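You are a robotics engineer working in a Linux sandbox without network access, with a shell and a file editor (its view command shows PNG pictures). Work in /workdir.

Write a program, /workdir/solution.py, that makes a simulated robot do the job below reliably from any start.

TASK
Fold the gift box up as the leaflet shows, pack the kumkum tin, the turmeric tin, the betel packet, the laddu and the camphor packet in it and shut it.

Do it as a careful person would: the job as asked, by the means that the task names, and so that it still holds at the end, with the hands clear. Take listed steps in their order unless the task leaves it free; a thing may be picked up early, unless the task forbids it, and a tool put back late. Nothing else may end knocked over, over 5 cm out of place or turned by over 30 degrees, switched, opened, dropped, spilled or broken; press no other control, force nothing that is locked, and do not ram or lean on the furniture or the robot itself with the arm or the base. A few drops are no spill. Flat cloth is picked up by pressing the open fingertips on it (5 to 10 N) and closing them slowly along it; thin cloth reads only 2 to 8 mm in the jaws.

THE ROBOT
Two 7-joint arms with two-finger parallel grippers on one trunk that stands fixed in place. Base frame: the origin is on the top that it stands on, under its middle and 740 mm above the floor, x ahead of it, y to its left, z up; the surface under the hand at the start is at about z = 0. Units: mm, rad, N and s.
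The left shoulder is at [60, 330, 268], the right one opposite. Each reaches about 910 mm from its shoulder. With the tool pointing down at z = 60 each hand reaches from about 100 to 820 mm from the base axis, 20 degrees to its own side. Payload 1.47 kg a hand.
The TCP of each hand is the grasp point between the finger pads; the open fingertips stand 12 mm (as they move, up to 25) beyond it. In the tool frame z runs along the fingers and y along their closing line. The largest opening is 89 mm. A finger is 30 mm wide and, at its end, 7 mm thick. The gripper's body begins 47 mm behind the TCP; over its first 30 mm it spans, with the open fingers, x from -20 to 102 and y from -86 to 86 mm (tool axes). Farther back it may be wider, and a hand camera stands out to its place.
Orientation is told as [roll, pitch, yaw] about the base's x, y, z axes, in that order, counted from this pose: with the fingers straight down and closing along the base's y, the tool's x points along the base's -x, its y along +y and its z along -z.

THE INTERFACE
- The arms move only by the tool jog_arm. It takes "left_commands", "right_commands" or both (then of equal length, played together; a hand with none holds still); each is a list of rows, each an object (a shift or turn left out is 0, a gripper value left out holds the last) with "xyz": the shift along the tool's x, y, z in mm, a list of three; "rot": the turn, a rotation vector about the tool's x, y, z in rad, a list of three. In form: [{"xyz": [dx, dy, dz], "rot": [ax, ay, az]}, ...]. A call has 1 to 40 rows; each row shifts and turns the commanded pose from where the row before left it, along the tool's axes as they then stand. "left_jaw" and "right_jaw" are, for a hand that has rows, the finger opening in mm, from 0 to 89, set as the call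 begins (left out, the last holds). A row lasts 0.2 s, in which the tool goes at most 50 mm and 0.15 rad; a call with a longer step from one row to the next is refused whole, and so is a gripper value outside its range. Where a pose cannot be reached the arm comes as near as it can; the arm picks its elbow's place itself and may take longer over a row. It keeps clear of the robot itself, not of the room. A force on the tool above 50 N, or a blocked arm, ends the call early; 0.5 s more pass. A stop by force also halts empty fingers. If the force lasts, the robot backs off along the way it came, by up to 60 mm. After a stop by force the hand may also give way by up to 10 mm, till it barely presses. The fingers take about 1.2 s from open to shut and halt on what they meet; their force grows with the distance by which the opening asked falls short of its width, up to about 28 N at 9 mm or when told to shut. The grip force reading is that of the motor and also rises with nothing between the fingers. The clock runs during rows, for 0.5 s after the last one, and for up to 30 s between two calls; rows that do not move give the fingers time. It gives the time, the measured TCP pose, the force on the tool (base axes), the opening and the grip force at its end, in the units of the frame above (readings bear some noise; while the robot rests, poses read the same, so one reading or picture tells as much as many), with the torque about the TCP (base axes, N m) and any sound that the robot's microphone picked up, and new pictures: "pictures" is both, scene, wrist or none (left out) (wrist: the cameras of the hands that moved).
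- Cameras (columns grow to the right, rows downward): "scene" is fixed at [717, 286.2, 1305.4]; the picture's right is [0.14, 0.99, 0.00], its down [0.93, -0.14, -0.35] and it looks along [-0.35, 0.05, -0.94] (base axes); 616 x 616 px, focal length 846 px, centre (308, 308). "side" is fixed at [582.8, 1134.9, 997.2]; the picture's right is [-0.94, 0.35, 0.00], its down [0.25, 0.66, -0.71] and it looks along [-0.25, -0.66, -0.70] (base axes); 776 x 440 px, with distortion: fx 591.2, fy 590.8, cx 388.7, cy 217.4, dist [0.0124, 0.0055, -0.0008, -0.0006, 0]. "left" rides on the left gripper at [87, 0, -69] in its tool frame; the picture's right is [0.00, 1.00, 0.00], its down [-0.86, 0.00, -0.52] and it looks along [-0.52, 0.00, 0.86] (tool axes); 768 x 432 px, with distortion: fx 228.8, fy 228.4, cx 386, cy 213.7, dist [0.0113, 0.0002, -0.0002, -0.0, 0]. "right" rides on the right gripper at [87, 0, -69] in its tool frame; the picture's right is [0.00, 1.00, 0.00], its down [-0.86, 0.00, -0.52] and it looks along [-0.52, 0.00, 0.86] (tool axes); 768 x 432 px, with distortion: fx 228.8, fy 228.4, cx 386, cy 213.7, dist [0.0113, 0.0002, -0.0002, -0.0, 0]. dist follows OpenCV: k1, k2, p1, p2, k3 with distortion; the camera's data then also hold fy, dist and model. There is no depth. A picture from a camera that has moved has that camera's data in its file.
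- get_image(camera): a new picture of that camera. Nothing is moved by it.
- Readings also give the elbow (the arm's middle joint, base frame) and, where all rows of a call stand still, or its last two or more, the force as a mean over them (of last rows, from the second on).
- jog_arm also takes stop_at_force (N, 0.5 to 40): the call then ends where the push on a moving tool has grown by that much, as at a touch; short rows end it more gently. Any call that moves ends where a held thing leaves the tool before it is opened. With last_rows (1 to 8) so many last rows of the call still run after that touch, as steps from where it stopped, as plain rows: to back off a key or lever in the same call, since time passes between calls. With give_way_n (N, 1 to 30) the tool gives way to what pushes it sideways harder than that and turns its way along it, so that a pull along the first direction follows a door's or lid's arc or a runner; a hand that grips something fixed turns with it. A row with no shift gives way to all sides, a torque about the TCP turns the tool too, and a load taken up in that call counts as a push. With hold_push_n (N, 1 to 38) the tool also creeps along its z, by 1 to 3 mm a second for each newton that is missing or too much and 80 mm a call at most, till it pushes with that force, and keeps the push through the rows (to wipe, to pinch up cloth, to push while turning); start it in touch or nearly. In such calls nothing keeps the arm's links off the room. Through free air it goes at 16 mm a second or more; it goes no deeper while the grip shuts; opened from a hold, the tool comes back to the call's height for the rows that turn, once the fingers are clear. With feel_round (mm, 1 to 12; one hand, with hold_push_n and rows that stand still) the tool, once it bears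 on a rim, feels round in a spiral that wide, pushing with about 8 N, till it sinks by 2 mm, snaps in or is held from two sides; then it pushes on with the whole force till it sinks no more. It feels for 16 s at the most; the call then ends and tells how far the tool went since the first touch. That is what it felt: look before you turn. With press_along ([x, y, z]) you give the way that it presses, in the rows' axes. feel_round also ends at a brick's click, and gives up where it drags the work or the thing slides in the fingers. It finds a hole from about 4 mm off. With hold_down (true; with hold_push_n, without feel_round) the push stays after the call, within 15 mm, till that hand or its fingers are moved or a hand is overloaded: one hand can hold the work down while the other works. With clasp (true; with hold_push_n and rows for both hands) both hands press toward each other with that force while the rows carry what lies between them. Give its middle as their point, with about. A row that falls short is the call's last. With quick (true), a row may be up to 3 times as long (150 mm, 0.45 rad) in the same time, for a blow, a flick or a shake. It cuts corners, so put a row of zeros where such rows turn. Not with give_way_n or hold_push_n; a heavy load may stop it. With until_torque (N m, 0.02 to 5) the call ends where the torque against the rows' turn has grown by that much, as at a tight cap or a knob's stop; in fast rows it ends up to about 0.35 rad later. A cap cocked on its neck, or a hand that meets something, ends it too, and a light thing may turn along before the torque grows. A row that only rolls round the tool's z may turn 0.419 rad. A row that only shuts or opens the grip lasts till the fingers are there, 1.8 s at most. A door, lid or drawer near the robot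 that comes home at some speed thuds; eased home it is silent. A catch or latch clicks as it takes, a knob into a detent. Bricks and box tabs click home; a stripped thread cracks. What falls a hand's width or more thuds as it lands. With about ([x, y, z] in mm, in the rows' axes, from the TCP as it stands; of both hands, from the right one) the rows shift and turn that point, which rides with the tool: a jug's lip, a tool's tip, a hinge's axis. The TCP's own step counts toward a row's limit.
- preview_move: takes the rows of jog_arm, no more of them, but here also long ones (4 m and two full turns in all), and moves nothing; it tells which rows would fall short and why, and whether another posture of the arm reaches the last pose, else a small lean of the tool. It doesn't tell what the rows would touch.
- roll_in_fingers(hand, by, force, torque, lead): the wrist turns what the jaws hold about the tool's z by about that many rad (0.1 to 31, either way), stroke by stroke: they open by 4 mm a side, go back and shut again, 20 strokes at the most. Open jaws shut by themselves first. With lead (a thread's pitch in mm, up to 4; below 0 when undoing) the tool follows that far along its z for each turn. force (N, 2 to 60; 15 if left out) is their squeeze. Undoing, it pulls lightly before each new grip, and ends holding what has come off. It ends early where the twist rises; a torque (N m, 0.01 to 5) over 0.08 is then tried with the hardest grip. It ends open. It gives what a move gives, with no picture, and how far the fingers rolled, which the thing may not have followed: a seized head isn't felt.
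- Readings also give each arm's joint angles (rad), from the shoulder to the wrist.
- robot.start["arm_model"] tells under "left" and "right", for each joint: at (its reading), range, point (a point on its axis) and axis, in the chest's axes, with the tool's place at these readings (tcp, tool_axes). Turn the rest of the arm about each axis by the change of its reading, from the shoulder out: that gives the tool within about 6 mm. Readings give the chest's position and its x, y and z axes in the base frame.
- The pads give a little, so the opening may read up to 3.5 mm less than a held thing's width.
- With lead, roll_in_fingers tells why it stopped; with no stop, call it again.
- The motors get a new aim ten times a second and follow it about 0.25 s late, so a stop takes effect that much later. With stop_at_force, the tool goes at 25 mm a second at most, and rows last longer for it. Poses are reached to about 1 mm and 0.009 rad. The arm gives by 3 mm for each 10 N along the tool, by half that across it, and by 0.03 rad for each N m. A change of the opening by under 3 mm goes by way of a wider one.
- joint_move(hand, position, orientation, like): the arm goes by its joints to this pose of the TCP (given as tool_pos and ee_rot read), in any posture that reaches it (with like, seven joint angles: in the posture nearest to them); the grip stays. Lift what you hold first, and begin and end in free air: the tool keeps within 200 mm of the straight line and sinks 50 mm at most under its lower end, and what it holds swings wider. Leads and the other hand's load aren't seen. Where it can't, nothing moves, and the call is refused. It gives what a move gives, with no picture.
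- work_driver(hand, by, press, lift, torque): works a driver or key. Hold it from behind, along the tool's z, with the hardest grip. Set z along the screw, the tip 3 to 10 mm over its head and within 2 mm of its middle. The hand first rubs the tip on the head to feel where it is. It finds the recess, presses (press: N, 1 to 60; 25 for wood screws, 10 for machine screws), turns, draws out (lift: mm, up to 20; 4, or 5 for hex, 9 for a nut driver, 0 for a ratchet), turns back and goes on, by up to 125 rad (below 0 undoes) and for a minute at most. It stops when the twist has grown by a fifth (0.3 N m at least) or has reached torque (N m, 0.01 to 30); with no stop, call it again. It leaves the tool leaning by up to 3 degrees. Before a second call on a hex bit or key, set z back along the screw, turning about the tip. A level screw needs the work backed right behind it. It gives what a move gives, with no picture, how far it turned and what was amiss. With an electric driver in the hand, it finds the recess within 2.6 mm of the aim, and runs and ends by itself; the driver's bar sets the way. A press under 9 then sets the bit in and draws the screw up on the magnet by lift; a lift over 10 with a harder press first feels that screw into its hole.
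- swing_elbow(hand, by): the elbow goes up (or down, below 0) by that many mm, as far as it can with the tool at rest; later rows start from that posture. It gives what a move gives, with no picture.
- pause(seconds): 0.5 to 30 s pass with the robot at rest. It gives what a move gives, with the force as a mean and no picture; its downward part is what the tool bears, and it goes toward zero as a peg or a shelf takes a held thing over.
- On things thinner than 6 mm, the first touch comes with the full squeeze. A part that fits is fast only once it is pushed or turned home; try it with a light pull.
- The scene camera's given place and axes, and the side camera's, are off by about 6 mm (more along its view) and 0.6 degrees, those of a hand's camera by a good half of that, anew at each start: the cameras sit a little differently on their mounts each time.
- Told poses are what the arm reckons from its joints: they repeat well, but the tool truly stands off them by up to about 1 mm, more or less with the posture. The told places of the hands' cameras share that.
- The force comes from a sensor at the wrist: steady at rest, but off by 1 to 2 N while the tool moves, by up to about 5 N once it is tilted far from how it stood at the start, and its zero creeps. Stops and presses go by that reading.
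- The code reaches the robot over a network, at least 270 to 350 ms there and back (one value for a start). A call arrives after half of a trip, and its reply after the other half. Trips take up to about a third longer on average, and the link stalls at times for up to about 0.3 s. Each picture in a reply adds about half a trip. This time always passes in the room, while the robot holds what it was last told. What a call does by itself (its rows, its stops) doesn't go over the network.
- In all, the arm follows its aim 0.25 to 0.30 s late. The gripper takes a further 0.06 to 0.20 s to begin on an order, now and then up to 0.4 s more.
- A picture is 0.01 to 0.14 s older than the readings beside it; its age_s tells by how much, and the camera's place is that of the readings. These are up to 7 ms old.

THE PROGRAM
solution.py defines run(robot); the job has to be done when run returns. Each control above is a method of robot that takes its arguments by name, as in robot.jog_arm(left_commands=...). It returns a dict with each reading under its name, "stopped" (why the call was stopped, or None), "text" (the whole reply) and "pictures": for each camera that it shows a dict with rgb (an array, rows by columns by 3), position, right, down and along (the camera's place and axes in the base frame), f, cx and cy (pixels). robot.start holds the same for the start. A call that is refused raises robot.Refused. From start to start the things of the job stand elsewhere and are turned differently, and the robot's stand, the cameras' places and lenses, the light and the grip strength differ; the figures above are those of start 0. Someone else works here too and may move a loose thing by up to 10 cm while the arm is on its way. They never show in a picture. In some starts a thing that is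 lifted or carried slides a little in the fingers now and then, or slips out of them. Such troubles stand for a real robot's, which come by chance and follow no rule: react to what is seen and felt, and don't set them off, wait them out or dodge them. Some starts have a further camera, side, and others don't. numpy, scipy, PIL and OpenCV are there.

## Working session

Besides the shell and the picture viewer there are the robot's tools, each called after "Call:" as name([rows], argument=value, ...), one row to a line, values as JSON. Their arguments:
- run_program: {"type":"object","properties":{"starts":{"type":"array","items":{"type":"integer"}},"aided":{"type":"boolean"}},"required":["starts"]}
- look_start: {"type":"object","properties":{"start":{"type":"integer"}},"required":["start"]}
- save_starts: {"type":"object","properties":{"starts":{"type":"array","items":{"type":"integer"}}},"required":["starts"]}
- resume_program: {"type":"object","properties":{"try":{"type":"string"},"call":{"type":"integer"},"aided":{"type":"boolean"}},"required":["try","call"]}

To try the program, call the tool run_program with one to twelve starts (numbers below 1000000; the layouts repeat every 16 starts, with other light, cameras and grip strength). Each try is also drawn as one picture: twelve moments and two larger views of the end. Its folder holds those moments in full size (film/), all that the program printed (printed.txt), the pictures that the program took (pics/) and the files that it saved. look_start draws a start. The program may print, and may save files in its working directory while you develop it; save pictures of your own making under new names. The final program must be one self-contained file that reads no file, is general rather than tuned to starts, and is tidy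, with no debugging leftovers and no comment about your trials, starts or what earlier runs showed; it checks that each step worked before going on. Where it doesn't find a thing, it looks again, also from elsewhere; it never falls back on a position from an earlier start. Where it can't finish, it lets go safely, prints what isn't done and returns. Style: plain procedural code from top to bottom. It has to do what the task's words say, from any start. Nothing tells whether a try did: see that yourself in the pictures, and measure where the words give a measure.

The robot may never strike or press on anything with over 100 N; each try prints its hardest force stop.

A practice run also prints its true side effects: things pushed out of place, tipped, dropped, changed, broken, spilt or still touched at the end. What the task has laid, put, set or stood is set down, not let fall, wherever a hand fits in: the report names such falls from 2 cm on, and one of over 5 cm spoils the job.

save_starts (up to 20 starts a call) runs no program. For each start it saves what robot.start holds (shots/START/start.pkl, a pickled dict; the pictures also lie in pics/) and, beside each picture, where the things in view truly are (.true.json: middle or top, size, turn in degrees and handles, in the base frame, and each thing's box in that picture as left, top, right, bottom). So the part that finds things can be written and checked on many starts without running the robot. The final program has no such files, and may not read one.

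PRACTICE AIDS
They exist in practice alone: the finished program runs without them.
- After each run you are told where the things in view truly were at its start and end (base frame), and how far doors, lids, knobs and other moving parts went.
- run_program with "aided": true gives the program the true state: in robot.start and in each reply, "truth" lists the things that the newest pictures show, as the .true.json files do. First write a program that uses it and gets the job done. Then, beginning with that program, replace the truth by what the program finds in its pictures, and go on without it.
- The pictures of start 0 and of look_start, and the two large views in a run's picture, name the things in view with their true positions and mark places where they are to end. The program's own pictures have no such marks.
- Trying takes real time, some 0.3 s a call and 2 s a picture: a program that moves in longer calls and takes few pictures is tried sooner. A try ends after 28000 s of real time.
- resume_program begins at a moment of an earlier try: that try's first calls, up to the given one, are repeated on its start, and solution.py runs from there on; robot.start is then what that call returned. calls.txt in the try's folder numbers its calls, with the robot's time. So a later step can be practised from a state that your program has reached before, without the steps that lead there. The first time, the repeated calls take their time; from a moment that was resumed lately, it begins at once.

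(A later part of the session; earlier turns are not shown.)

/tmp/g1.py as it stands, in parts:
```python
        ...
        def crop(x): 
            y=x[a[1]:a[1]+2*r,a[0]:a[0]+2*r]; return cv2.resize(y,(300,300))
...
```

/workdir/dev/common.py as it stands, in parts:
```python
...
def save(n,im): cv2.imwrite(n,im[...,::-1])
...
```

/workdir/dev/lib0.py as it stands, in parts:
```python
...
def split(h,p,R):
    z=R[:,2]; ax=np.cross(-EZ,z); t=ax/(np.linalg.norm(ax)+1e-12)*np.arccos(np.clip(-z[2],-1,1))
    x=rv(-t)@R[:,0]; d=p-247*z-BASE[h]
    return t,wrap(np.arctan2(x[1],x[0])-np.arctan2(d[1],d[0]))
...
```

Call:
run_program(starts=[145,146,149,151,152,154,155,156,158,159])

```text
start 145: the program ran to its end; ended at 1172 s after 622 calls; force stops 0; side effects: none; picture: runs/114_start145/film.png
truly, at the start (base frame, mm): gift box middle [267.0, 213.0, 2.0], turned 53.0 degrees; kumkum tin middle [552.0, 585.0, 19.0], turned 152.0 degrees; gift box inside top [265.0, 214.0, 3.0], turned 53.0 degrees; turmeric tin middle [471.0, 602.0, 19.0], turned 156.0 degrees; betel packet middle [507.0, 435.0, 19.0], turned 164.0 degrees; laddu middle [490.0, 521.0, 24.0], turned 160.0 degrees; camphor packet middle [423.0, 458.0, 19.0], turned 168.0 degrees; gift box leaflet middle [458.0, -7.0, 133.0], turned -129.0 degrees; gift box inner wall middle [384.0, 125.0, 2.0], turned to -0.0 degrees (shut 90.0, open 0.0); gift box wall top middle [362.0, 142.0, 2.0], turned to -0.0 degrees (shut 90.0, open 0.0); gift box front wall middle [339.0, 160.0, 2.0], turned to -0.0 degrees (shut 90.0, open 0.0); gift box left front ear middle [263.0, 58.0, 2.0], turned to -0.0 degrees (shut 90.0, open 0.0); gift box right front ear middle [415.0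, 261.0, 2.0], turned to -0.0 degrees (shut 90.0, open 0.0); purple felt board middle [490.0, 521.0, 5.0], turned 162.0 degrees; gift box left side middle [191.0, 112.0, 2.0], turned to 0.0 degrees (shut 90.0, open 0.0); gift box right back ear middle [272.0, 369.0, 2.0], turned to 0.0 degrees (shut 90.0, open 0.0)
truly, at the end (base frame, mm): gift box middle [337.0, 242.0, 2.0], turned 5.0 degrees; kumkum tin middle [281.0, 258.0, 13.0], turned 62.0 degrees; gift box inside top [337.0, 243.0, 3.0], turned 5.0 degrees; turmeric tin middle [389.0, 272.0, 13.0], turned 83.0 degrees; betel packet middle [306.0, 215.0, 13.0], turned -175.0 degrees; laddu middle [336.0, 266.0, 18.0], turned 98.0 degrees; camphor packet middle [377.0, 218.0, 13.0], turned -175.0 degrees; gift box wall top middle [343.0, 181.0, 53.0], turned to 90.9 degrees (shut 90.0, open 0.0); gift box lid middle [337.0, 249.0, 52.0], turned to 93.4 degrees (shut 90.0, open 0.0); gift box lid flap middle [342.0, 189.0, 29.0], turned to 86.4 degrees (shut 90.0, open 0.0); gift box inner wall middle [342.0, 185.0, 27.0], turned to 88.3 degrees (shut 90.0, open 0.0); gift box front wall middle [343.0, 178.0, 27.0], turned to 89.4 degrees (shut 90.0, open 0.0); gift box right front ear middle [415.0, 187.0, 27.0], turned to 89.6 degrees (shut 90.0, open 0.0); gift box left lid wing middle [241.0, 238.0, 33.0], turned to 92.0 degrees (shut 90.0, open 0.0); gift box back wall middle [331.0, 307.0, 27.0], turned to 87.6 degrees (shut 90.0, open 0.0); gift box right lid wing middle [433.0, 255.0, 33.0], turned to 90.9 degrees (shut 90.0, open 0.0)
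truly, parts that move: gift box inner wall turns from 90 (shut) to 0 (open) degrees: -0 at the start, -0 to 109.7 on the way, 88.3 at the end; gift box wall top turns from 90 (shut) to 0 (open) degrees: -0 at the start, -0 to 96.8 on the way, 90.9 at the end; gift box front wall turns from 90 (shut) to 0 (open) degrees: -0 at the start, -0 to 90.9 on the way, 89.4 at the end; gift box left front ear turns from 90 (shut) to 0 (open) degrees: -0 at the start, -29.6 to 148 on the way, 89.6 at the end; gift box right front ear turns from 90 (shut) to 0 (open) degrees: -0 at the start, -30.6 to 148.2 on the way, 89.6 at the end; gift box left side turns from 90 (shut) to 0 (open) degrees: 0 at the start, 0 to 149.4 on the way, 89.5 at the end; gift box right back ear turns from 90 (shut) to 0 (open) degrees: 0 at the start, -30.9 to 150.6 on the way, 89.4 at the end; gift box left back ear turns from 90 (shut) to 0 (open) degrees: 0 at the start, -29.9 to 147.5 on the way, 89.4 at the end
Trying again, as the box cannot be made out.

start 146: the program ran to its end; ended at 1175 s after 590 calls; force stops 0; side effects: none; picture: runs/114_start146/film.png
truly, at the start (base frame, mm): gift box middle [147.0, -74.0, 2.0], turned -82.0 degrees; kumkum tin middle [243.0, 263.0, 19.0], turned 7.0 degrees; gift box inside top [149.0, -73.0, 3.0], turned -82.0 degrees; turmeric tin middle [319.0, 294.0, 19.0], turned 11.0 degrees; betel packet middle [195.0, 411.0, 19.0], turned 19.0 degrees; laddu middle [258.0, 351.0, 24.0], turned 15.0 degrees; camphor packet middle [277.0, 440.0, 19.0], turned 23.0 degrees; gift box leaflet middle [545.0, 6.0, 133.0], turned -89.0 degrees; gift box left lid wing middle [308.0, 65.0, 2.0], turned to 0.0 degrees (shut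 90.0, open 0.0); gift box lid flap middle [399.0, -40.0, 2.0], turned to 0.0 degrees (shut 90.0, open 0.0); gift box lid middle [320.0, -51.0, 2.0], turned to -0.0 degrees (shut 90.0, open 0.0); gift box left back ear middle [219.0, 64.0, 2.0], turned to 0.0 degrees (shut 90.0, open 0.0); gift box back wall middle [236.0, -62.0, 2.0], turned to -0.0 degrees (shut 90.0, open 0.0); gift box right lid wing middle [338.0, -165.0, 2.0], turned to 0.0 degrees (shut 90.0, open 0.0); gift box left side middle [131.0, 52.0, 2.0], turned to 0.0 degrees (shut 90.0, open 0.0); gift box right back ear middle [253.0, -188.0, 2.0], turned to 0.0 degrees (shut 90.0, open 0.0)
truly, at the end (base frame, mm): gift box middle [293.0, -93.0, 2.0], turned 0.0 degrees; kumkum tin middle [238.0, -62.0, 13.0], turned 23.0 degrees; gift box inside top [293.0, -91.0, 3.0], turned 0.0 degrees; turmeric tin middle [347.0, -66.0, 13.0], turned -1.0 degrees; laddu middle [293.0, -69.0, 18.0], turned -76.0 degrees; camphor packet middle [328.0, -123.0, 13.0], turned 0.0 degrees; gift box wall top middle [293.0, -154.0, 53.0], turned to 90.8 degrees (shut 90.0, open 0.0); gift box lid middle [293.0, -87.0, 50.0], turned to 93.6 degrees (shut 90.0, open 0.0); gift box inner wall middle [293.0, -150.0, 27.0], turned to 88.5 degrees (shut 90.0, open 0.0); gift box lid flap middle [293.0, -146.0, 26.0], turned to 86.3 degrees (shut 90.0, open 0.0); gift box front wall middle [293.0, -157.0, 27.0], turned to 89.4 degrees (shut 90.0, open 0.0); gift box left front ear middle [221.0, -154.0, 27.0], turned to 89.6 degrees (shut 90.0, open 0.0); gift box right front ear middle [366.0, -154.0, 27.0], turned to 89.6 degrees (shut 90.0, open 0.0); gift box back wall middle [293.0, -28.0, 27.0], turned to 89.0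 degrees (shut 90.0, open 0.0); gift box left lid wing middle [197.0, -89.0, 31.0], turned to 92.1 degrees (shut 90.0, open 0.0); gift box right lid wing middle [389.0, -89.0, 31.0], turned to 92.5 degrees (shut 90.0, open 0.0)
truly, parts that move: gift box left lid wing turns from 90 (shut) to 0 (open) degrees: 0 at the start, 0 to 162.3 on the way, 92.1 at the end; gift box lid flap turns from 90 (shut) to 0 (open) degrees: 0 at the start, -2 to 114.8 on the way, 86.3 at the end; gift box lid turns from 90 (shut) to 0 (open) degrees: -0 at the start, -1.7 to 93.6 on the way, 93.6 at the end; gift box left back ear turns from 90 (shut) to 0 (open) degrees: 0 at the start, -28.1 to 149.2 on the way, 89.5 at the end; gift box back wall turns from 90 (shut) to 0 (open) degrees: -0 at the start, -1.6 to 90.5 on the way, 89 at the end; gift box right lid wing turns from 90 (shut) to 0 (open) degrees: 0 at the start, 0 to 162.5 on the way, 92.5 at the end; gift box left side turns from 90 (shut) to 0 (open) degrees: 0 at the start, 0 to 148.8 on the way, 89.5 at the end; gift box right back ear turns from 90 (shut) to 0 (open) degrees: 0 at the start, -29.5 to 150.8 on the way, 89.5 at the end

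start 149: the program ran to its end; ended at 1262 s after 641 calls; force stops 1, the hardest at 50 N; side effects: none; picture: runs/114_start149/film.png
truly, at the start (base frame, mm): gift box middle [197.0, -222.0, 2.0], turned 90.0 degrees; kumkum tin middle [304.0, -567.0, 19.0], turned 63.0 degrees; gift box inside top [195.0, -222.0, 3.0], turned 90.0 degrees; turmeric tin middle [319.0, -486.0, 19.0], turned 67.0 degrees; betel packet middle [153.0, -525.0, 19.0], turned 75.0 degrees; laddu middle [238.0, -505.0, 24.0], turned 71.0 degrees; camphor packet middle [174.0, -440.0, 19.0], turned 79.0 degrees; gift box right front ear middle [287.0, -95.0, 2.0], turned to -0.0 degrees (shut 90.0, open 0.0); gift box inner wall middle [344.0, -222.0, 2.0], turned to -0.0 degrees (shut 90.0, open 0.0); gift box wall top middle [315.0, -222.0, 2.0], turned to -0.0 degrees (shut 90.0, open 0.0); gift box right side middle [197.0, -95.0, 2.0], turned to 0.0 degrees (shut 90.0, open 0.0); gift box front wall middle [286.0, -222.0, 2.0], turned to -0.0 degrees (shut 90.0, open 0.0); purple felt board middle [238.0, -505.0, 5.0], turned 73.0 degrees; gift box right back ear middle [108.0, -95.0, 2.0], turned to 0.0 degrees (shut 90.0, open 0.0); gift box left front ear middle [287.0, -349.0, 2.0], turned to -0.0 degrees (shut 90.0, open 0.0); gift box back wall middle [107.0, -222.0, 2.0], turned to -0.0 degrees (shut 90.0, open 0.0)
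truly, at the end (base frame, mm): gift box middle [301.0, 67.0, 2.0], turned 180.0 degrees; kumkum tin middle [356.0, 44.0, 13.0], turned 107.0 degrees; gift box inside top [301.0, 66.0, 3.0], turned 180.0 degrees; turmeric tin middle [246.0, 41.0, 13.0], turned 101.0 degrees; betel packet middle [336.0, 96.0, 13.0], turned 180.0 degrees; laddu middle [300.0, 42.0, 18.0], turned 141.0 degrees; camphor packet middle [265.0, 92.0, 13.0], turned -180.0 degrees; gift box wall top middle [301.0, 128.0, 53.0], turned to 90.0 degrees (shut 90.0, open 0.0); gift box lid middle [301.0, 60.0, 52.0], turned to 93.2 degrees (shut 90.0, open 0.0); gift box lid flap middle [301.0, 120.0, 30.0], turned to 86.5 degrees (shut 90.0, open 0.0); gift box inner wall middle [301.0, 125.0, 27.0], turned to 89.2 degrees (shut 90.0, open 0.0); gift box front wall middle [301.0, 132.0, 27.0], turned to 89.4 degrees (shut 90.0, open 0.0); gift box left front ear middle [373.0, 128.0, 27.0], turned to 89.6 degrees (shut 90.0, open 0.0); gift box right front ear middle [228.0, 128.0, 27.0], turned to 89.6 degrees (shut 90.0, open 0.0); gift box left lid wing middle [397.0, 63.0, 33.0], turned to 92.4 degrees (shut 90.0, open 0.0); gift box right lid wing middle [204.0, 63.0, 33.0], turned to 91.3 degrees (shut 90.0, open 0.0)
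truly, parts that move: gift box right front ear turns from 90 (shut) to 0 (open) degrees: -0 at the start, -13.9 to 148.9 on the way, 89.6 at the end; gift box inner wall turns from 90 (shut) to 0 (open) degrees: -0 at the start, -0 to 119.7 on the way, 89.2 at the end; gift box wall top turns from 90 (shut) to 0 (open) degrees: -0 at the start, -0 to 90.4 on the way, 90 at the end; gift box right side turns from 90 (shut) to 0 (open) degrees: 0 at the start, 0 to 143 on the way, 89.3 at the end; gift box front wall turns from 90 (shut) to 0 (open) degrees: -0 at the start, -0 to 91.6 on the way, 89.4 at the end; gift box right back ear turns from 90 (shut) to 0 (open) degrees: 0 at the start, -14.1 to 150.9 on the way, 89.4 at the end; gift box left front ear turns from 90 (shut) to 0 (open) degrees: -0 at the start, -17.4 to 147.2 on the way, 89.6 at the end; gift box back wall turns from 90 (shut) to 0 (open) degrees: -0 at the start, -1.5 to 90.5 on the way, 87.6 at the end
Trying again, as the right hand stopped short: stopped in row 3 (right hand): the force on the tool passed its limit at 50 N (the readings are from after the stop); the commanded pose is now the measured one.

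start 151: the program ran to its end; ended at 1200 s after 613 calls; force stops 0; side effects: none; picture: runs/114_start151/film.png
truly, at the start (base frame, mm): gift box middle [129.0, -62.0, 2.0], turned -93.0 degrees; kumkum tin middle [342.0, 364.0, 19.0], turned 168.0 degrees; gift box inside top [131.0, -62.0, 3.0], turned -93.0 degrees; turmeric tin middle [260.0, 359.0, 19.0], turned 172.0 degrees; betel packet middle [340.0, 208.0, 19.0], turned 180.0 degrees; laddu middle [299.0, 285.0, 24.0], turned 176.0 degrees; camphor packet middle [253.0, 207.0, 19.0], turned -176.0 degrees; gift box leaflet middle [544.0, -69.0, 133.0], turned -90.0 degrees; gift box lid flap middle [383.0, -77.0, 2.0], turned to 0.0 degrees (shut 90.0, open 0.0); gift box left lid wing middle [313.0, 43.0, 2.0], turned to 0.0 degrees (shut 90.0, open 0.0); gift box lid middle [303.0, -72.0, 2.0], turned to -0.0 degrees (shut 90.0, open 0.0); purple felt board middle [299.0, 285.0, 5.0], turned 178.0 degrees; gift box left back ear middle [226.0, 60.0, 2.0], turned to 0.0 degrees (shut 90.0, open 0.0); gift box back wall middle [219.0, -67.0, 2.0], turned to -0.0 degrees (shut 90.0, open 0.0); gift box right lid wing middle [299.0, -188.0, 2.0], turned to 0.0 degrees (shut 90.0, open 0.0); gift box right back ear middle [211.0, -194.0, 2.0], turned to 0.0 degrees (shut 90.0, open 0.0)
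truly, at the end (base frame, mm): gift box middle [300.0, 19.0, 2.0], turned -178.0 degrees; kumkum tin middle [354.0, -5.0, 13.0], turned -141.0 degrees; gift box inside top [300.0, 17.0, 3.0], turned -178.0 degrees; turmeric tin middle [245.0, -10.0, 13.0], turned -173.0 degrees; betel packet middle [334.0, 45.0, 13.0], turned 1.0 degrees; laddu middle [299.0, -8.0, 18.0], turned -122.0 degrees; camphor packet middle [262.0, 49.0, 13.0], turned 1.0 degrees; gift box wall top middle [298.0, 80.0, 52.0], turned to 93.9 degrees (shut 90.0, open 0.0); gift box lid middle [300.0, 12.0, 49.0], turned to 94.5 degrees (shut 90.0, open 0.0); gift box inner wall middle [298.0, 76.0, 27.0], turned to 85.3 degrees (shut 90.0, open 0.0); gift box front wall middle [298.0, 83.0, 27.0], turned to 89.5 degrees (shut 90.0, open 0.0); gift box lid flap middle [298.0, 72.0, 25.0], turned to 85.3 degrees (shut 90.0, open 0.0); gift box left front ear middle [370.0, 82.0, 27.0], turned to 89.6 degrees (shut 90.0, open 0.0); gift box right front ear middle [226.0, 78.0, 27.0], turned to 89.6 degrees (shut 90.0, open 0.0); gift box back wall middle [301.0, -46.0, 27.0], turned to 88.4 degrees (shut 90.0, open 0.0); gift box left lid wing middle [397.0, 17.0, 31.0], turned to 89.5 degrees (shut 90.0, open 0.0)
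truly, parts that move: gift box lid flap turns from 90 (shut) to 0 (open) degrees: 0 at the start, -5.5 to 113 on the way, 85.3 at the end; gift box left lid wing turns from 90 (shut) to 0 (open) degrees: 0 at the start, 0 to 157.8 on the way, 89.5 at the end; gift box lid turns from 90 (shut) to 0 (open) degrees: -0 at the start, -2.9 to 94.5 on the way, 94.5 at the end; gift box left back ear turns from 90 (shut) to 0 (open) degrees: 0 at the start, -28.2 to 149.5 on the way, 89.5 at the end; gift box back wall turns from 90 (shut) to 0 (open) degrees: -0 at the start, -1.6 to 90.5 on the way, 88.4 at the end; gift box right lid wing turns from 90 (shut) to 0 (open) degrees: 0 at the start, 0 to 160.8 on the way, 91.3 at the end; gift box right back ear turns from 90 (shut) to 0 (open) degrees: 0 at the start, -28.7 to 149.9 on the way, 89.5 at the end; gift box right side turns from 90 (shut) to 0 (open) degrees: 0 at the start, 0 to 149.1 on the way, 89.7 at the end
Trying again, as the right hand stopped short: stopped in row 1 (right hand): the held thing left the tool; the commanded pose is now the measured one.

start 152: the program ran to its end; ended at 1191 s after 610 calls; force stops 0; side effects: none; picture: runs/114_start152/film.png
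truly, at the start (base frame, mm): gift box middle [209.0, 273.0, 2.0], turned -127.0 degrees; kumkum tin middle [428.0, 465.0, 19.0], turned -46.0 degrees; gift box inside top [211.0, 272.0, 3.0], turned -127.0 degrees; turmeric tin middle [499.0, 422.0, 19.0], turned -42.0 degrees; betel packet middle [518.0, 592.0, 19.0], turned -34.0 degrees; laddu middle [508.0, 505.0, 24.0], turned -38.0 degrees; camphor packet middle [591.0, 544.0, 19.0], turned -30.0 degrees; gift box leaflet middle [531.0, 34.0, 133.0], turned -138.0 degrees; gift box lid flap middle [413.0, 120.0, 2.0], turned to 0.0 degrees (shut 90.0, open 0.0); purple felt board middle [508.0, 505.0, 5.0], turned -36.0 degrees; gift box lid middle [349.0, 168.0, 2.0], turned to -0.0 degrees (shut 90.0, open 0.0); gift box right lid wing middle [282.0, 74.0, 2.0], turned to 0.0 degrees (shut 90.0, open 0.0); gift box left lid wing middle [421.0, 259.0, 2.0], turned to 0.0 degrees (shut 90.0, open 0.0); gift box left back ear middle [357.0, 321.0, 2.0], turned to 0.0 degrees (shut 90.0, open 0.0); gift box left side middle [286.0, 375.0, 2.0], turned to 0.0 degrees (shut 90.0, open 0.0); gift box back wall middle [281.0, 219.0, 2.0], turned to -0.0 degrees (shut 90.0, open 0.0)
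truly, at the end (base frame, mm): gift box middle [354.0, 235.0, 2.0], turned 7.0 degrees; kumkum tin middle [298.0, 249.0, 13.0], turned -135.0 degrees; gift box inside top [354.0, 236.0, 3.0], turned 7.0 degrees; turmeric tin middle [406.0, 266.0, 13.0], turned -92.0 degrees; betel packet middle [322.0, 206.0, 13.0], turned -173.0 degrees; laddu middle [352.0, 258.0, 18.0], turned -107.0 degrees; camphor packet middle [394.0, 212.0, 13.0], turned -174.0 degrees; gift box wall top middle [361.0, 174.0, 52.0], turned to 91.2 degrees (shut 90.0, open 0.0); gift box lid middle [353.0, 242.0, 51.0], turned to 93.6 degrees (shut 90.0, open 0.0); gift box lid flap middle [360.0, 182.0, 29.0], turned to 86.1 degrees (shut 90.0, open 0.0); gift box inner wall middle [361.0, 178.0, 27.0], turned to 88.0 degrees (shut 90.0, open 0.0); gift box front wall middle [361.0, 171.0, 27.0], turned to 89.4 degrees (shut 90.0, open 0.0); gift box right front ear middle [433.0, 182.0, 27.0], turned to 89.6 degrees (shut 90.0, open 0.0); gift box left front ear middle [289.0, 166.0, 27.0], turned to 89.6 degrees (shut 90.0, open 0.0); gift box right lid wing middle [449.0, 250.0, 32.0], turned to 92.2 degrees (shut 90.0, open 0.0); gift box back wall middle [347.0, 299.0, 27.0], turned to 87.6 degrees (shut 90.0, open 0.0)
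truly, parts that move: gift box lid flap turns from 90 (shut) to 0 (open) degrees: 0 at the start, -1.8 to 115.3 on the way, 86.1 at the end; gift box lid turns from 90 (shut) to 0 (open) degrees: -0 at the start, -1.9 to 93.6 on the way, 93.6 at the end; gift box right lid wing turns from 90 (shut) to 0 (open) degrees: 0 at the start, 0 to 162.5 on the way, 92.2 at the end; gift box left lid wing turns from 90 (shut) to 0 (open) degrees: 0 at the start, 0 to 159.9 on the way, 90.8 at the end; gift box left back ear turns from 90 (shut) to 0 (open) degrees: 0 at the start, -20.7 to 149.5 on the way, 89.4 at the end; gift box left side turns from 90 (shut) to 0 (open) degrees: 0 at the start, 0 to 145.8 on the way, 89.6 at the end; gift box back wall turns from 90 (shut) to 0 (open) degrees: -0 at the start, -1.5 to 90.5 on the way, 87.6 at the end; gift box right back ear turns from 90 (shut) to 0 (open) degrees: 0 at the start, -18.2 to 148.3 on the way, 89.4 at the end

start 154: the program ran to its end; ended at 1064 s after 562 calls; force stops 0; side effects: none; picture: runs/114_start154/film.png
truly, at the start (base frame, mm): gift box middle [514.0, -618.0, 2.0], turned -37.0 degrees; kumkum tin middle [370.0, -178.0, 19.0], turned -132.0 degrees; gift box inside top [515.0, -616.0, 3.0], turned -37.0 degrees; turmeric tin middle [333.0, -251.0, 19.0], turned -128.0 degrees; betel packet middle [504.0, -258.0, 19.0], turned -120.0 degrees; laddu middle [417.0, -254.0, 24.0], turned -124.0 degrees; camphor packet middle [461.0, -334.0, 19.0], turned -116.0 degrees; gift box left side middle [413.0, -540.0, 2.0], turned to 0.0 degrees (shut 90.0, open 0.0); gift box left back ear middle [468.0, -469.0, 2.0], turned to 0.0 degrees (shut 90.0, open 0.0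); gift box left front ear middle [359.0, -612.0, 2.0], turned to -0.0 degrees (shut 90.0, open 0.0); gift box left lid wing middle [530.0, -406.0, 2.0], turned to 0.0 degrees (shut 90.0, open 0.0); gift box back wall middle [569.0, -546.0, 2.0], turned to -0.0 degrees (shut 90.0, open 0.0); gift box front wall middle [460.0, -689.0, 2.0], turned to -0.0 degrees (shut 90.0, open 0.0); gift box lid middle [620.0, -479.0, 2.0], turned to -0.0 degrees (shut 90.0, open 0.0); gift box wall top middle [442.0, -712.0, 2.0], turned to -0.0 degrees (shut 90.0, open 0.0); purple felt board middle [417.0, -254.0, 5.0], turned -122.0 degrees
truly, at the end (base frame, mm): gift box middle [363.0, 54.0, 2.0], turned -169.0 degrees; kumkum tin middle [420.0, 42.0, 13.0], turned 60.0 degrees; gift box inside top [363.0, 53.0, 3.0], turned -169.0 degrees; turmeric tin middle [311.0, 21.0, 13.0], turned -1.0 degrees; betel packet middle [393.0, 88.0, 13.0], turned 11.0 degrees; laddu middle [367.0, 31.0, 18.0], turned 4.0 degrees; camphor packet middle [323.0, 73.0, 13.0], turned 11.0 degrees; gift box wall top middle [351.0, 114.0, 52.0], turned to 91.8 degrees (shut 90.0, open 0.0); gift box lid middle [364.0, 49.0, 50.0], turned to 93.5 degrees (shut 90.0, open 0.0); gift box inner wall middle [352.0, 110.0, 27.0], turned to 87.4 degrees (shut 90.0, open 0.0); gift box lid flap middle [353.0, 107.0, 26.0], turned to 86.5 degrees (shut 90.0, open 0.0); gift box front wall middle [351.0, 117.0, 27.0], turned to 89.4 degrees (shut 90.0, open 0.0); gift box left front ear middle [422.0, 128.0, 27.0], turned to 89.6 degrees (shut 90.0, open 0.0); gift box right front ear middle [280.0, 100.0, 27.0], turned to 89.6 degrees (shut 90.0, open 0.0); gift box left lid wing middle [459.0, 69.0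, 31.0], turned to 90.8 degrees (shut 90.0, open 0.0); gift box back wall middle [376.0, -9.0, 27.0], turned to 89.1 degrees (shut 90.0, open 0.0)
truly, parts that move: gift box left side turns from 90 (shut) to 0 (open) degrees: 0 at the start, 0 to 147.4 on the way, 89.4 at the end; gift box left back ear turns from 90 (shut) to 0 (open) degrees: 0 at the start, -24.8 to 151.2 on the way, 89.5 at the end; gift box left front ear turns from 90 (shut) to 0 (open) degrees: -0 at the start, -24.6 to 148 on the way, 89.6 at the end; gift box left lid wing turns from 90 (shut) to 0 (open) degrees: 0 at the start, -0.2 to 160.4 on the way, 90.8 at the end; gift box back wall turns from 90 (shut) to 0 (open) degrees: -0 at the start, -1.7 to 90.5 on the way, 89.1 at the end; gift box front wall turns from 90 (shut) to 0 (open) degrees: -0 at the start, -0 to 92 on the way, 89.4 at the end; gift box lid turns from 90 (shut) to 0 (open) degrees: -0 at the start, -2.2 to 93.5 on the way, 93.5 at the end; gift box wall top turns from 90 (shut) to 0 (open) degrees: -0 at the start, -0 to 91.8 on the way, 91.8 at the end
Trying again, as the fingers met something above the kumkum tin.

start 155: the program ran to its end; ended at 1317 s after 687 calls; force stops 0; side effects: none; picture: runs/114_start155/film.png
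truly, at the start (base frame, mm): gift box middle [126.0, 121.0, 2.0], turned 127.0 degrees; kumkum tin middle [435.0, -188.0, 19.0], turned 19.0 degrees; gift box inside top [125.0, 120.0, 3.0], turned 127.0 degrees; turmeric tin middle [503.0, -142.0, 19.0], turned 23.0 degrees; betel packet middle [357.0, -53.0, 19.0], turned 31.0 degrees; laddu middle [431.0, -99.0, 24.0], turned 27.0 degrees; camphor packet middle [431.0, -8.0, 19.0], turned 35.0 degrees; gift box left front ear middle [274.0, 73.0, 2.0], turned to -0.0 degrees (shut 90.0, open 0.0); gift box inner wall middle [244.0, 209.0, 2.0], turned to -0.0 degrees (shut 90.0, open 0.0); gift box wall top middle [221.0, 192.0, 2.0], turned to -0.0 degrees (shut 90.0, open 0.0); purple felt board middle [431.0, -99.0, 5.0], turned 29.0 degrees; gift box front wall middle [198.0, 175.0, 2.0], turned to -0.0 degrees (shut 90.0, open 0.0); gift box left side middle [202.0, 19.0, 2.0], turned to 0.0 degrees (shut 90.0, open 0.0); gift box left back ear middle [130.0, -34.0, 2.0], turned to 0.0 degrees (shut 90.0, open 0.0)
truly, at the end (base frame, mm): gift box middle [274.0, 88.0, 2.0], turned -53.0 degrees; kumkum tin middle [265.0, 146.0, 13.0], turned 158.0 degrees; gift box inside top [276.0, 89.0, 3.0], turned -53.0 degrees; turmeric tin middle [328.0, 56.0, 13.0], turned 167.0 degrees; betel packet middle [228.0, 94.0, 13.0], turned -52.0 degrees; laddu middle [299.0, 104.0, 18.0], turned 167.0 degrees; camphor packet middle [277.0, 42.0, 13.0], turned 127.0 degrees; gift box wall top middle [226.0, 51.0, 53.0], turned to 90.2 degrees (shut 90.0, open 0.0); gift box lid middle [280.0, 93.0, 51.0], turned to 94.3 degrees (shut 90.0, open 0.0); gift box lid flap middle [232.0, 56.0, 27.0], turned to 85.4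 degrees (shut 90.0, open 0.0); gift box inner wall middle [229.0, 54.0, 27.0], turned to 89.0 degrees (shut 90.0, open 0.0); gift box front wall middle [223.0, 49.0, 27.0], turned to 89.4 degrees (shut 90.0, open 0.0); gift box left front ear middle [182.0, 109.0, 27.0], turned to 89.6 degrees (shut 90.0, open 0.0); gift box left lid wing middle [219.0, 168.0, 32.0], turned to 91.7 degrees (shut 90.0, open 0.0); gift box right lid wing middle [337.0, 15.0, 32.0], turned to 91.1 degrees (shut 90.0, open 0.0); gift box back wall middle [326.0, 128.0, 27.0], turned to 87.6 degrees (shut 90.0, open 0.0)
truly, parts that move: gift box left front ear turns from 90 (shut) to 0 (open) degrees: -0 at the start, -23.3 to 146.4 on the way, 89.6 at the end; gift box inner wall turns from 90 (shut) to 0 (open) degrees: -0 at the start, -0 to 120.1 on the way, 89 at the end; gift box wall top turns from 90 (shut) to 0 (open) degrees: -0 at the start, -0 to 90.3 on the way, 90.2 at the end; gift box front wall turns from 90 (shut) to 0 (open) degrees: -0 at the start, -0 to 91.2 on the way, 89.4 at the end; gift box left side turns from 90 (shut) to 0 (open) degrees: 0 at the start, 0 to 146.9 on the way, 89.6 at the end; gift box left back ear turns from 90 (shut) to 0 (open) degrees: 0 at the start, -23.6 to 151.2 on the way, 89.5 at the end; gift box back wall turns from 90 (shut) to 0 (open) degrees: -0 at the start, -0.9 to 90.5 on the way, 87.6 at the end; gift box right side turns from 90 (shut) to 0 (open) degrees: 0 at the start, 0 to 147 on the way, 89.5 at the end
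Trying again, as the right hand missed the laddu.

start 156: the program ran to its end; ended at 1210 s after 607 calls; force stops 0; side effects: none; picture: runs/114_start156/film.png
truly, at the start (base frame, mm): gift box middle [246.0, 401.0, 2.0], turned -131.0 degrees; kumkum tin middle [542.0, 375.0, 19.0], turned -8.0 degrees; gift box inside top [247.0, 400.0, 3.0], turned -131.0 degrees; turmeric tin middle [624.0, 386.0, 19.0], turned -4.0 degrees; betel packet middle [533.0, 530.0, 19.0], turned 4.0 degrees; laddu middle [579.0, 456.0, 24.0], turned 0.0 degrees; camphor packet middle [619.0, 538.0, 19.0], turned 8.0 degrees; gift box leaflet middle [500.0, 8.0, 133.0], turned -132.0 degrees; gift box left back ear middle [396.0, 438.0, 2.0], turned to 0.0 degrees (shut 90.0, open 0.0); gift box left side middle [329.0, 497.0, 2.0], turned to 0.0 degrees (shut 90.0, open 0.0); gift box left lid wing middle [455.0, 372.0, 2.0], turned to 0.0 degrees (shut 90.0, open 0.0); gift box back wall middle [313.0, 342.0, 2.0], turned to -0.0 degrees (shut 90.0, open 0.0); purple felt board middle [579.0, 456.0, 5.0], turned 2.0 degrees; gift box left front ear middle [262.0, 556.0, 2.0], turned to -0.0 degrees (shut 90.0, open 0.0); gift box lid flap middle [437.0, 234.0, 2.0], turned to -0.0 degrees (shut 90.0, open 0.0); gift box lid middle [377.0, 286.0, 2.0], turned to -0.0 degrees (shut 90.0, open 0.0)
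truly, at the end (base frame, mm): gift box middle [376.0, 257.0, 2.0], turned 6.0 degrees; kumkum tin middle [317.0, 274.0, 13.0], turned -56.0 degrees; gift box inside top [376.0, 259.0, 3.0], turned 6.0 degrees; turmeric tin middle [426.0, 288.0, 13.0], turned -40.0 degrees; betel packet middle [342.0, 228.0, 13.0], turned 6.0 degrees; laddu middle [372.0, 282.0, 18.0], turned -53.0 degrees; camphor packet middle [414.0, 236.0, 13.0], turned 6.0 degrees; gift box wall top middle [383.0, 196.0, 53.0], turned to 90.3 degrees (shut 90.0, open 0.0); gift box lid middle [376.0, 262.0, 50.0], turned to 92.9 degrees (shut 90.0, open 0.0); gift box inner wall middle [382.0, 200.0, 27.0], turned to 88.9 degrees (shut 90.0, open 0.0); gift box lid flap middle [382.0, 204.0, 26.0], turned to 87.1 degrees (shut 90.0, open 0.0); gift box front wall middle [383.0, 193.0, 27.0], turned to 89.4 degrees (shut 90.0, open 0.0); gift box right front ear middle [455.0, 204.0, 27.0], turned to 89.6 degrees (shut 90.0, open 0.0); gift box left front ear middle [311.0, 189.0, 27.0], turned to 89.6 degrees (shut 90.0, open 0.0); gift box right lid wing middle [471.0, 271.0, 31.0], turned to 93.1 degrees (shut 90.0, open 0.0); gift box left lid wing middle [280.0, 250.0, 31.0], turned to 91.8 degrees (shut 90.0, open 0.0)
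truly, parts that move: gift box left back ear turns from 90 (shut) to 0 (open) degrees: 0 at the start, -30.9 to 150.5 on the way, 89.6 at the end; gift box left side turns from 90 (shut) to 0 (open) degrees: 0 at the start, 0 to 149.7 on the way, 89.5 at the end; gift box left lid wing turns from 90 (shut) to 0 (open) degrees: 0 at the start, 0 to 161.3 on the way, 91.8 at the end; gift box back wall turns from 90 (shut) to 0 (open) degrees: -0 at the start, -1.7 to 90.5 on the way, 89.5 at the end; gift box left front ear turns from 90 (shut) to 0 (open) degrees: -0 at the start, -30.7 to 147.4 on the way, 89.6 at the end; gift box lid flap turns from 90 (shut) to 0 (open) degrees: -0 at the start, -1.6 to 115.5 on the way, 87.1 at the end; gift box lid turns from 90 (shut) to 0 (open) degrees: -0 at the start, -2.2 to 92.9 on the way, 92.9 at the end; gift box front wall turns from 90 (shut) to 0 (open) degrees: -0 at the start, -0 to 90.9 on the way, 89.4 at the end
Trying again, as the inner wall does not lie against the front wall.

start 158: the program ran to its end; ended at 1261 s after 668 calls; force stops 2, the hardest at 53 N; side effects: none; picture: runs/114_start158/film.png
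truly, at the start (base frame, mm): gift box middle [259.0, -172.0, 2.0], turned 89.0 degrees; kumkum tin middle [137.0, -470.0, 19.0], turned -168.0 degrees; gift box inside top [258.0, -172.0, 3.0], turned 89.0 degrees; turmeric tin middle [64.0, -508.0, 19.0], turned -164.0 degrees; betel packet middle [198.0, -613.0, 19.0], turned -156.0 degrees; laddu middle [130.0, -559.0, 24.0], turned -160.0 degrees; camphor packet middle [119.0, -650.0, 19.0], turned -152.0 degrees; purple felt board middle [130.0, -559.0, 5.0], turned -158.0 degrees; gift box right front ear middle [351.0, -47.0, 2.0], turned to -0.0 degrees (shut 90.0, open 0.0); gift box inner wall middle [406.0, -175.0, 2.0], turned to -0.0 degrees (shut 90.0, open 0.0); gift box wall top middle [378.0, -174.0, 2.0], turned to -0.0 degrees (shut 90.0, open 0.0); gift box front wall middle [349.0, -174.0, 2.0], turned to -0.0 degrees (shut 90.0, open 0.0); gift box right side middle [261.0, -45.0, 2.0], turned to 0.0 degrees (shut 90.0, open 0.0); gift box left front ear middle [347.0, -301.0, 2.0], turned to -0.0 degrees (shut 90.0, open 0.0)
truly, at the end (base frame, mm): gift box middle [311.0, -131.0, 2.0], turned 175.0 degrees; kumkum tin middle [365.0, -167.0, 13.0], turned 131.0 degrees; gift box inside top [311.0, -133.0, 3.0], turned 175.0 degrees; turmeric tin middle [254.0, -141.0, 13.0], turned 125.0 degrees; betel packet middle [350.0, -110.0, 13.0], turned 175.0 degrees; laddu middle [309.0, -157.0, 18.0], turned 135.0 degrees; camphor packet middle [281.0, -94.0, 13.0], turned 172.0 degrees; gift box wall top middle [317.0, -70.0, 53.0], turned to 90.3 degrees (shut 90.0, open 0.0); gift box lid middle [310.0, -138.0, 50.0], turned to 95.1 degrees (shut 90.0, open 0.0); gift box inner wall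 middle [316.0, -74.0, 27.0], turned to 88.9 degrees (shut 90.0, open 0.0); gift box lid flap middle [316.0, -79.0, 26.0], turned to 84.6 degrees (shut 90.0, open 0.0); gift box front wall middle [317.0, -67.0, 27.0], turned to 89.4 degrees (shut 90.0, open 0.0); gift box right front ear middle [245.0, -64.0, 27.0], turned to 89.6 degrees (shut 90.0, open 0.0); gift box left front ear middle [389.0, -77.0, 27.0], turned to 89.6 degrees (shut 90.0, open 0.0); gift box right lid wing middle [214.0, -127.0, 31.0], turned to 90.5 degrees (shut 90.0, open 0.0); gift box back wall middle [305.0, -196.0, 27.0], turned to 87.7 degrees (shut 90.0, open 0.0)
truly, parts that move: gift box right front ear turns from 90 (shut) to 0 (open) degrees: -0 at the start, -18.6 to 147.1 on the way, 89.6 at the end; gift box inner wall turns from 90 (shut) to 0 (open) degrees: -0 at the start, -0 to 120.2 on the way, 88.9 at the end; gift box wall top turns from 90 (shut) to 0 (open) degrees: -0 at the start, -0 to 93.3 on the way, 90.3 at the end; gift box front wall turns from 90 (shut) to 0 (open) degrees: -0 at the start, -0.1 to 91.5 on the way, 89.4 at the end; gift box right side turns from 90 (shut) to 0 (open) degrees: 0 at the start, 0 to 144.9 on the way, 89.6 at the end; gift box left front ear turns from 90 (shut) to 0 (open) degrees: -0 at the start, -28.4 to 146.9 on the way, 89.6 at the end; gift box right back ear turns from 90 (shut) to 0 (open) degrees: 0 at the start, -18.8 to 152.1 on the way, 89.5 at the end; gift box left side turns from 90 (shut) to 0 (open) degrees: 0 at the start, 0 to 149 on the way, 89.7 at the end
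Trying again, as the right hand could not press firmly.
Trying again, as the right hand missed the lid.
Trying again, as the right hand came down on the front wall.
Trying again, as the right hand came down on the front wall.
Trying again, as the left hand stopped short: stopped in row 7 (left hand): the force on the tool passed its limit at 53 N (the readings are from after the stop); the commanded pose is now the measured one.
Trying again, as the box cannot be made out.
Trying again, as the left hand stopped short: stopped in row 7 (left hand): the force on the tool passed its limit at 51 N (the readings are from after the stop); the commanded pose is now the measured one.

start 159: the program ran to its end; ended at 1163 s after 597 calls; force stops 0; side effects: none; picture: runs/114_start159/film.png
truly, at the start (base frame, mm): gift box middle [257.0, -212.0, 2.0], turned 112.0 degrees; kumkum tin middle [233.0, -478.0, 19.0], turned -113.0 degrees; gift box inside top [255.0, -213.0, 3.0], turned 112.0 degrees; turmeric tin middle [222.0, -560.0, 19.0], turned -109.0 degrees; betel packet middle [386.0, -509.0, 19.0], turned -101.0 degrees; laddu middle [302.0, -534.0, 24.0], turned -105.0 degrees; camphor packet middle [370.0, -595.0, 19.0], turned -97.0 degrees; gift box right front ear middle [291.0, -60.0, 2.0], turned to -0.0 degrees (shut 90.0, open 0.0); gift box inner wall middle [393.0, -156.0, 2.0], turned to -0.0 degrees (shut 90.0, open 0.0); gift box wall top middle [366.0, -167.0, 2.0], turned to -0.0 degrees (shut 90.0, open 0.0); gift box front wall middle [340.0, -178.0, 2.0], turned to -0.0 degrees (shut 90.0, open 0.0); gift box right side middle [208.0, -94.0, 2.0], turned to 0.0 degrees (shut 90.0, open 0.0); gift box left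 front ear middle [388.0, -295.0, 2.0], turned to -0.0 degrees (shut 90.0, open 0.0); gift box right back ear middle [126.0, -129.0, 2.0], turned to 0.0 degrees (shut 90.0, open 0.0); purple felt board middle [302.0, -534.0, 5.0], turned -103.0 degrees; gift box back wall middle [174.0, -246.0, 2.0], turned to -0.0 degrees (shut 90.0, open 0.0)
truly, at the end (base frame, mm): gift box middle [360.0, -46.0, 2.0], turned 176.0 degrees; kumkum tin middle [409.0, -77.0, 13.0], turned 80.0 degrees; gift box inside top [360.0, -48.0, 3.0], turned 176.0 degrees; turmeric tin middle [300.0, -68.0, 13.0], turned 43.0 degrees; betel packet middle [396.0, -25.0, 13.0], turned 176.0 degrees; laddu middle [356.0, -72.0, 18.0], turned 76.0 degrees; camphor packet middle [324.0, -19.0, 13.0], turned 176.0 degrees; gift box wall top middle [364.0, 15.0, 52.0], turned to 93.6 degrees (shut 90.0, open 0.0); gift box lid middle [359.0, -53.0, 51.0], turned to 94.2 degrees (shut 90.0, open 0.0); gift box lid flap middle [364.0, 7.0, 28.0], turned to 85.6 degrees (shut 90.0, open 0.0); gift box inner wall middle [364.0, 11.0, 27.0], turned to 85.6 degrees (shut 90.0, open 0.0); gift box front wall middle [365.0, 18.0, 27.0], turned to 89.5 degrees (shut 90.0, open 0.0); gift box right front ear middle [292.0, 20.0, 27.0], turned to 89.6 degrees (shut 90.0, open 0.0); gift box left front ear middle [436.0, 10.0, 27.0], turned to 89.6 degrees (shut 90.0, open 0.0); gift box right lid wing middle [263.0, -43.0, 32.0], turned to 90.8 degrees (shut 90.0, open 0.0); gift box back wall middle [355.0, -111.0, 27.0], turned to 87.6 degrees (shut 90.0, open 0.0)
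truly, parts that move: gift box right front ear turns from 90 (shut) to 0 (open) degrees: -0 at the start, -32.4 to 148.3 on the way, 89.6 at the end; gift box inner wall turns from 90 (shut) to 0 (open) degrees: -0 at the start, -0 to 109.9 on the way, 85.6 at the end; gift box wall top turns from 90 (shut) to 0 (open) degrees: -0 at the start, -0 to 97.1 on the way, 93.6 at the end; gift box front wall turns from 90 (shut) to 0 (open) degrees: -0 at the start, -0 to 90.9 on the way, 89.5 at the end; gift box right side turns from 90 (shut) to 0 (open) degrees: 0 at the start, 0 to 150.3 on the way, 89.7 at the end; gift box left front ear turns from 90 (shut) to 0 (open) degrees: -0 at the start, -34.2 to 147.5 on the way, 89.6 at the end; gift box right back ear turns from 90 (shut) to 0 (open) degrees: 0 at the start, -32.6 to 151 on the way, 89.4 at the end; gift box back wall turns from 90 (shut) to 0 (open) degrees: -0 at the start, -1.6 to 90.5 on the way, 87.6 at the end
Trying again, as the right hand missed the turmeric tin.
```

```bash
cd /workdir; python3 - <<'E'
from PIL import Image, ImageDraw
import glob
S=[145,146,149,151,152,154,155,156,158,159]
out=Image.new('RGB',(1920,1200))
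for i,s in enumerate(S):
    fs=sorted([f for f in glob.glob(f'runs/114_start{s}/pics/*.png') if 'left' in f or 'right' in f],key=lambda f:int(f.split('/')[-1].split('_')[0]))
    im=Image.open(fs[-1]).convert('RGB').crop((144,0,624,400)); ImageDraw.Draw(im).text((4,4),f'{s} {fs[-1].split("/")[-1]}',fill=(255,0,0))
    out.paste(im,(480*(i%4),400*(i//4)))
out.save('/tmp/v1.png')
fs=sorted([f for f in glob.glob('runs/114_start146/pics/*.png') if 'left' in f or 'right' in f],key=lambda f:int(f.split('/')[-1].split('_')[0]))[-12:]
out=Image.new('RGB',(1920,1200))
for i,f in enumerate(fs):
    im=Image.open(f).convert('RGB').crop((144,0,624,400)); ImageDraw.Draw(im).text((4,4),f.split("/")[-1],fill=(255,0,0)); out.paste(im,(480*(i%4),400*(i//4)))
out.save('/tmp/v2.png')
E
cmp solution.py runs/114_start146/solution.py && echo "same as tried"; grep -n -i "open(\|pickle\|truth\|debug\|start [0-9]\|trial\b" solution.py; grep -n "print(" solution.py
```

```text
same as tried
330:        def misses(trial):
331:            points = box_rims(trial[:size])[0]
332:            return np.concatenate([dot(project(picture, points[index], trial[size:]), normals) - goals
1959:            print(f"Trying again, as {trouble}.")
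1975:        print(f"Gave up, as {trouble}. Not done: {', '.join(undone + ['shut the lid'])}.")
```

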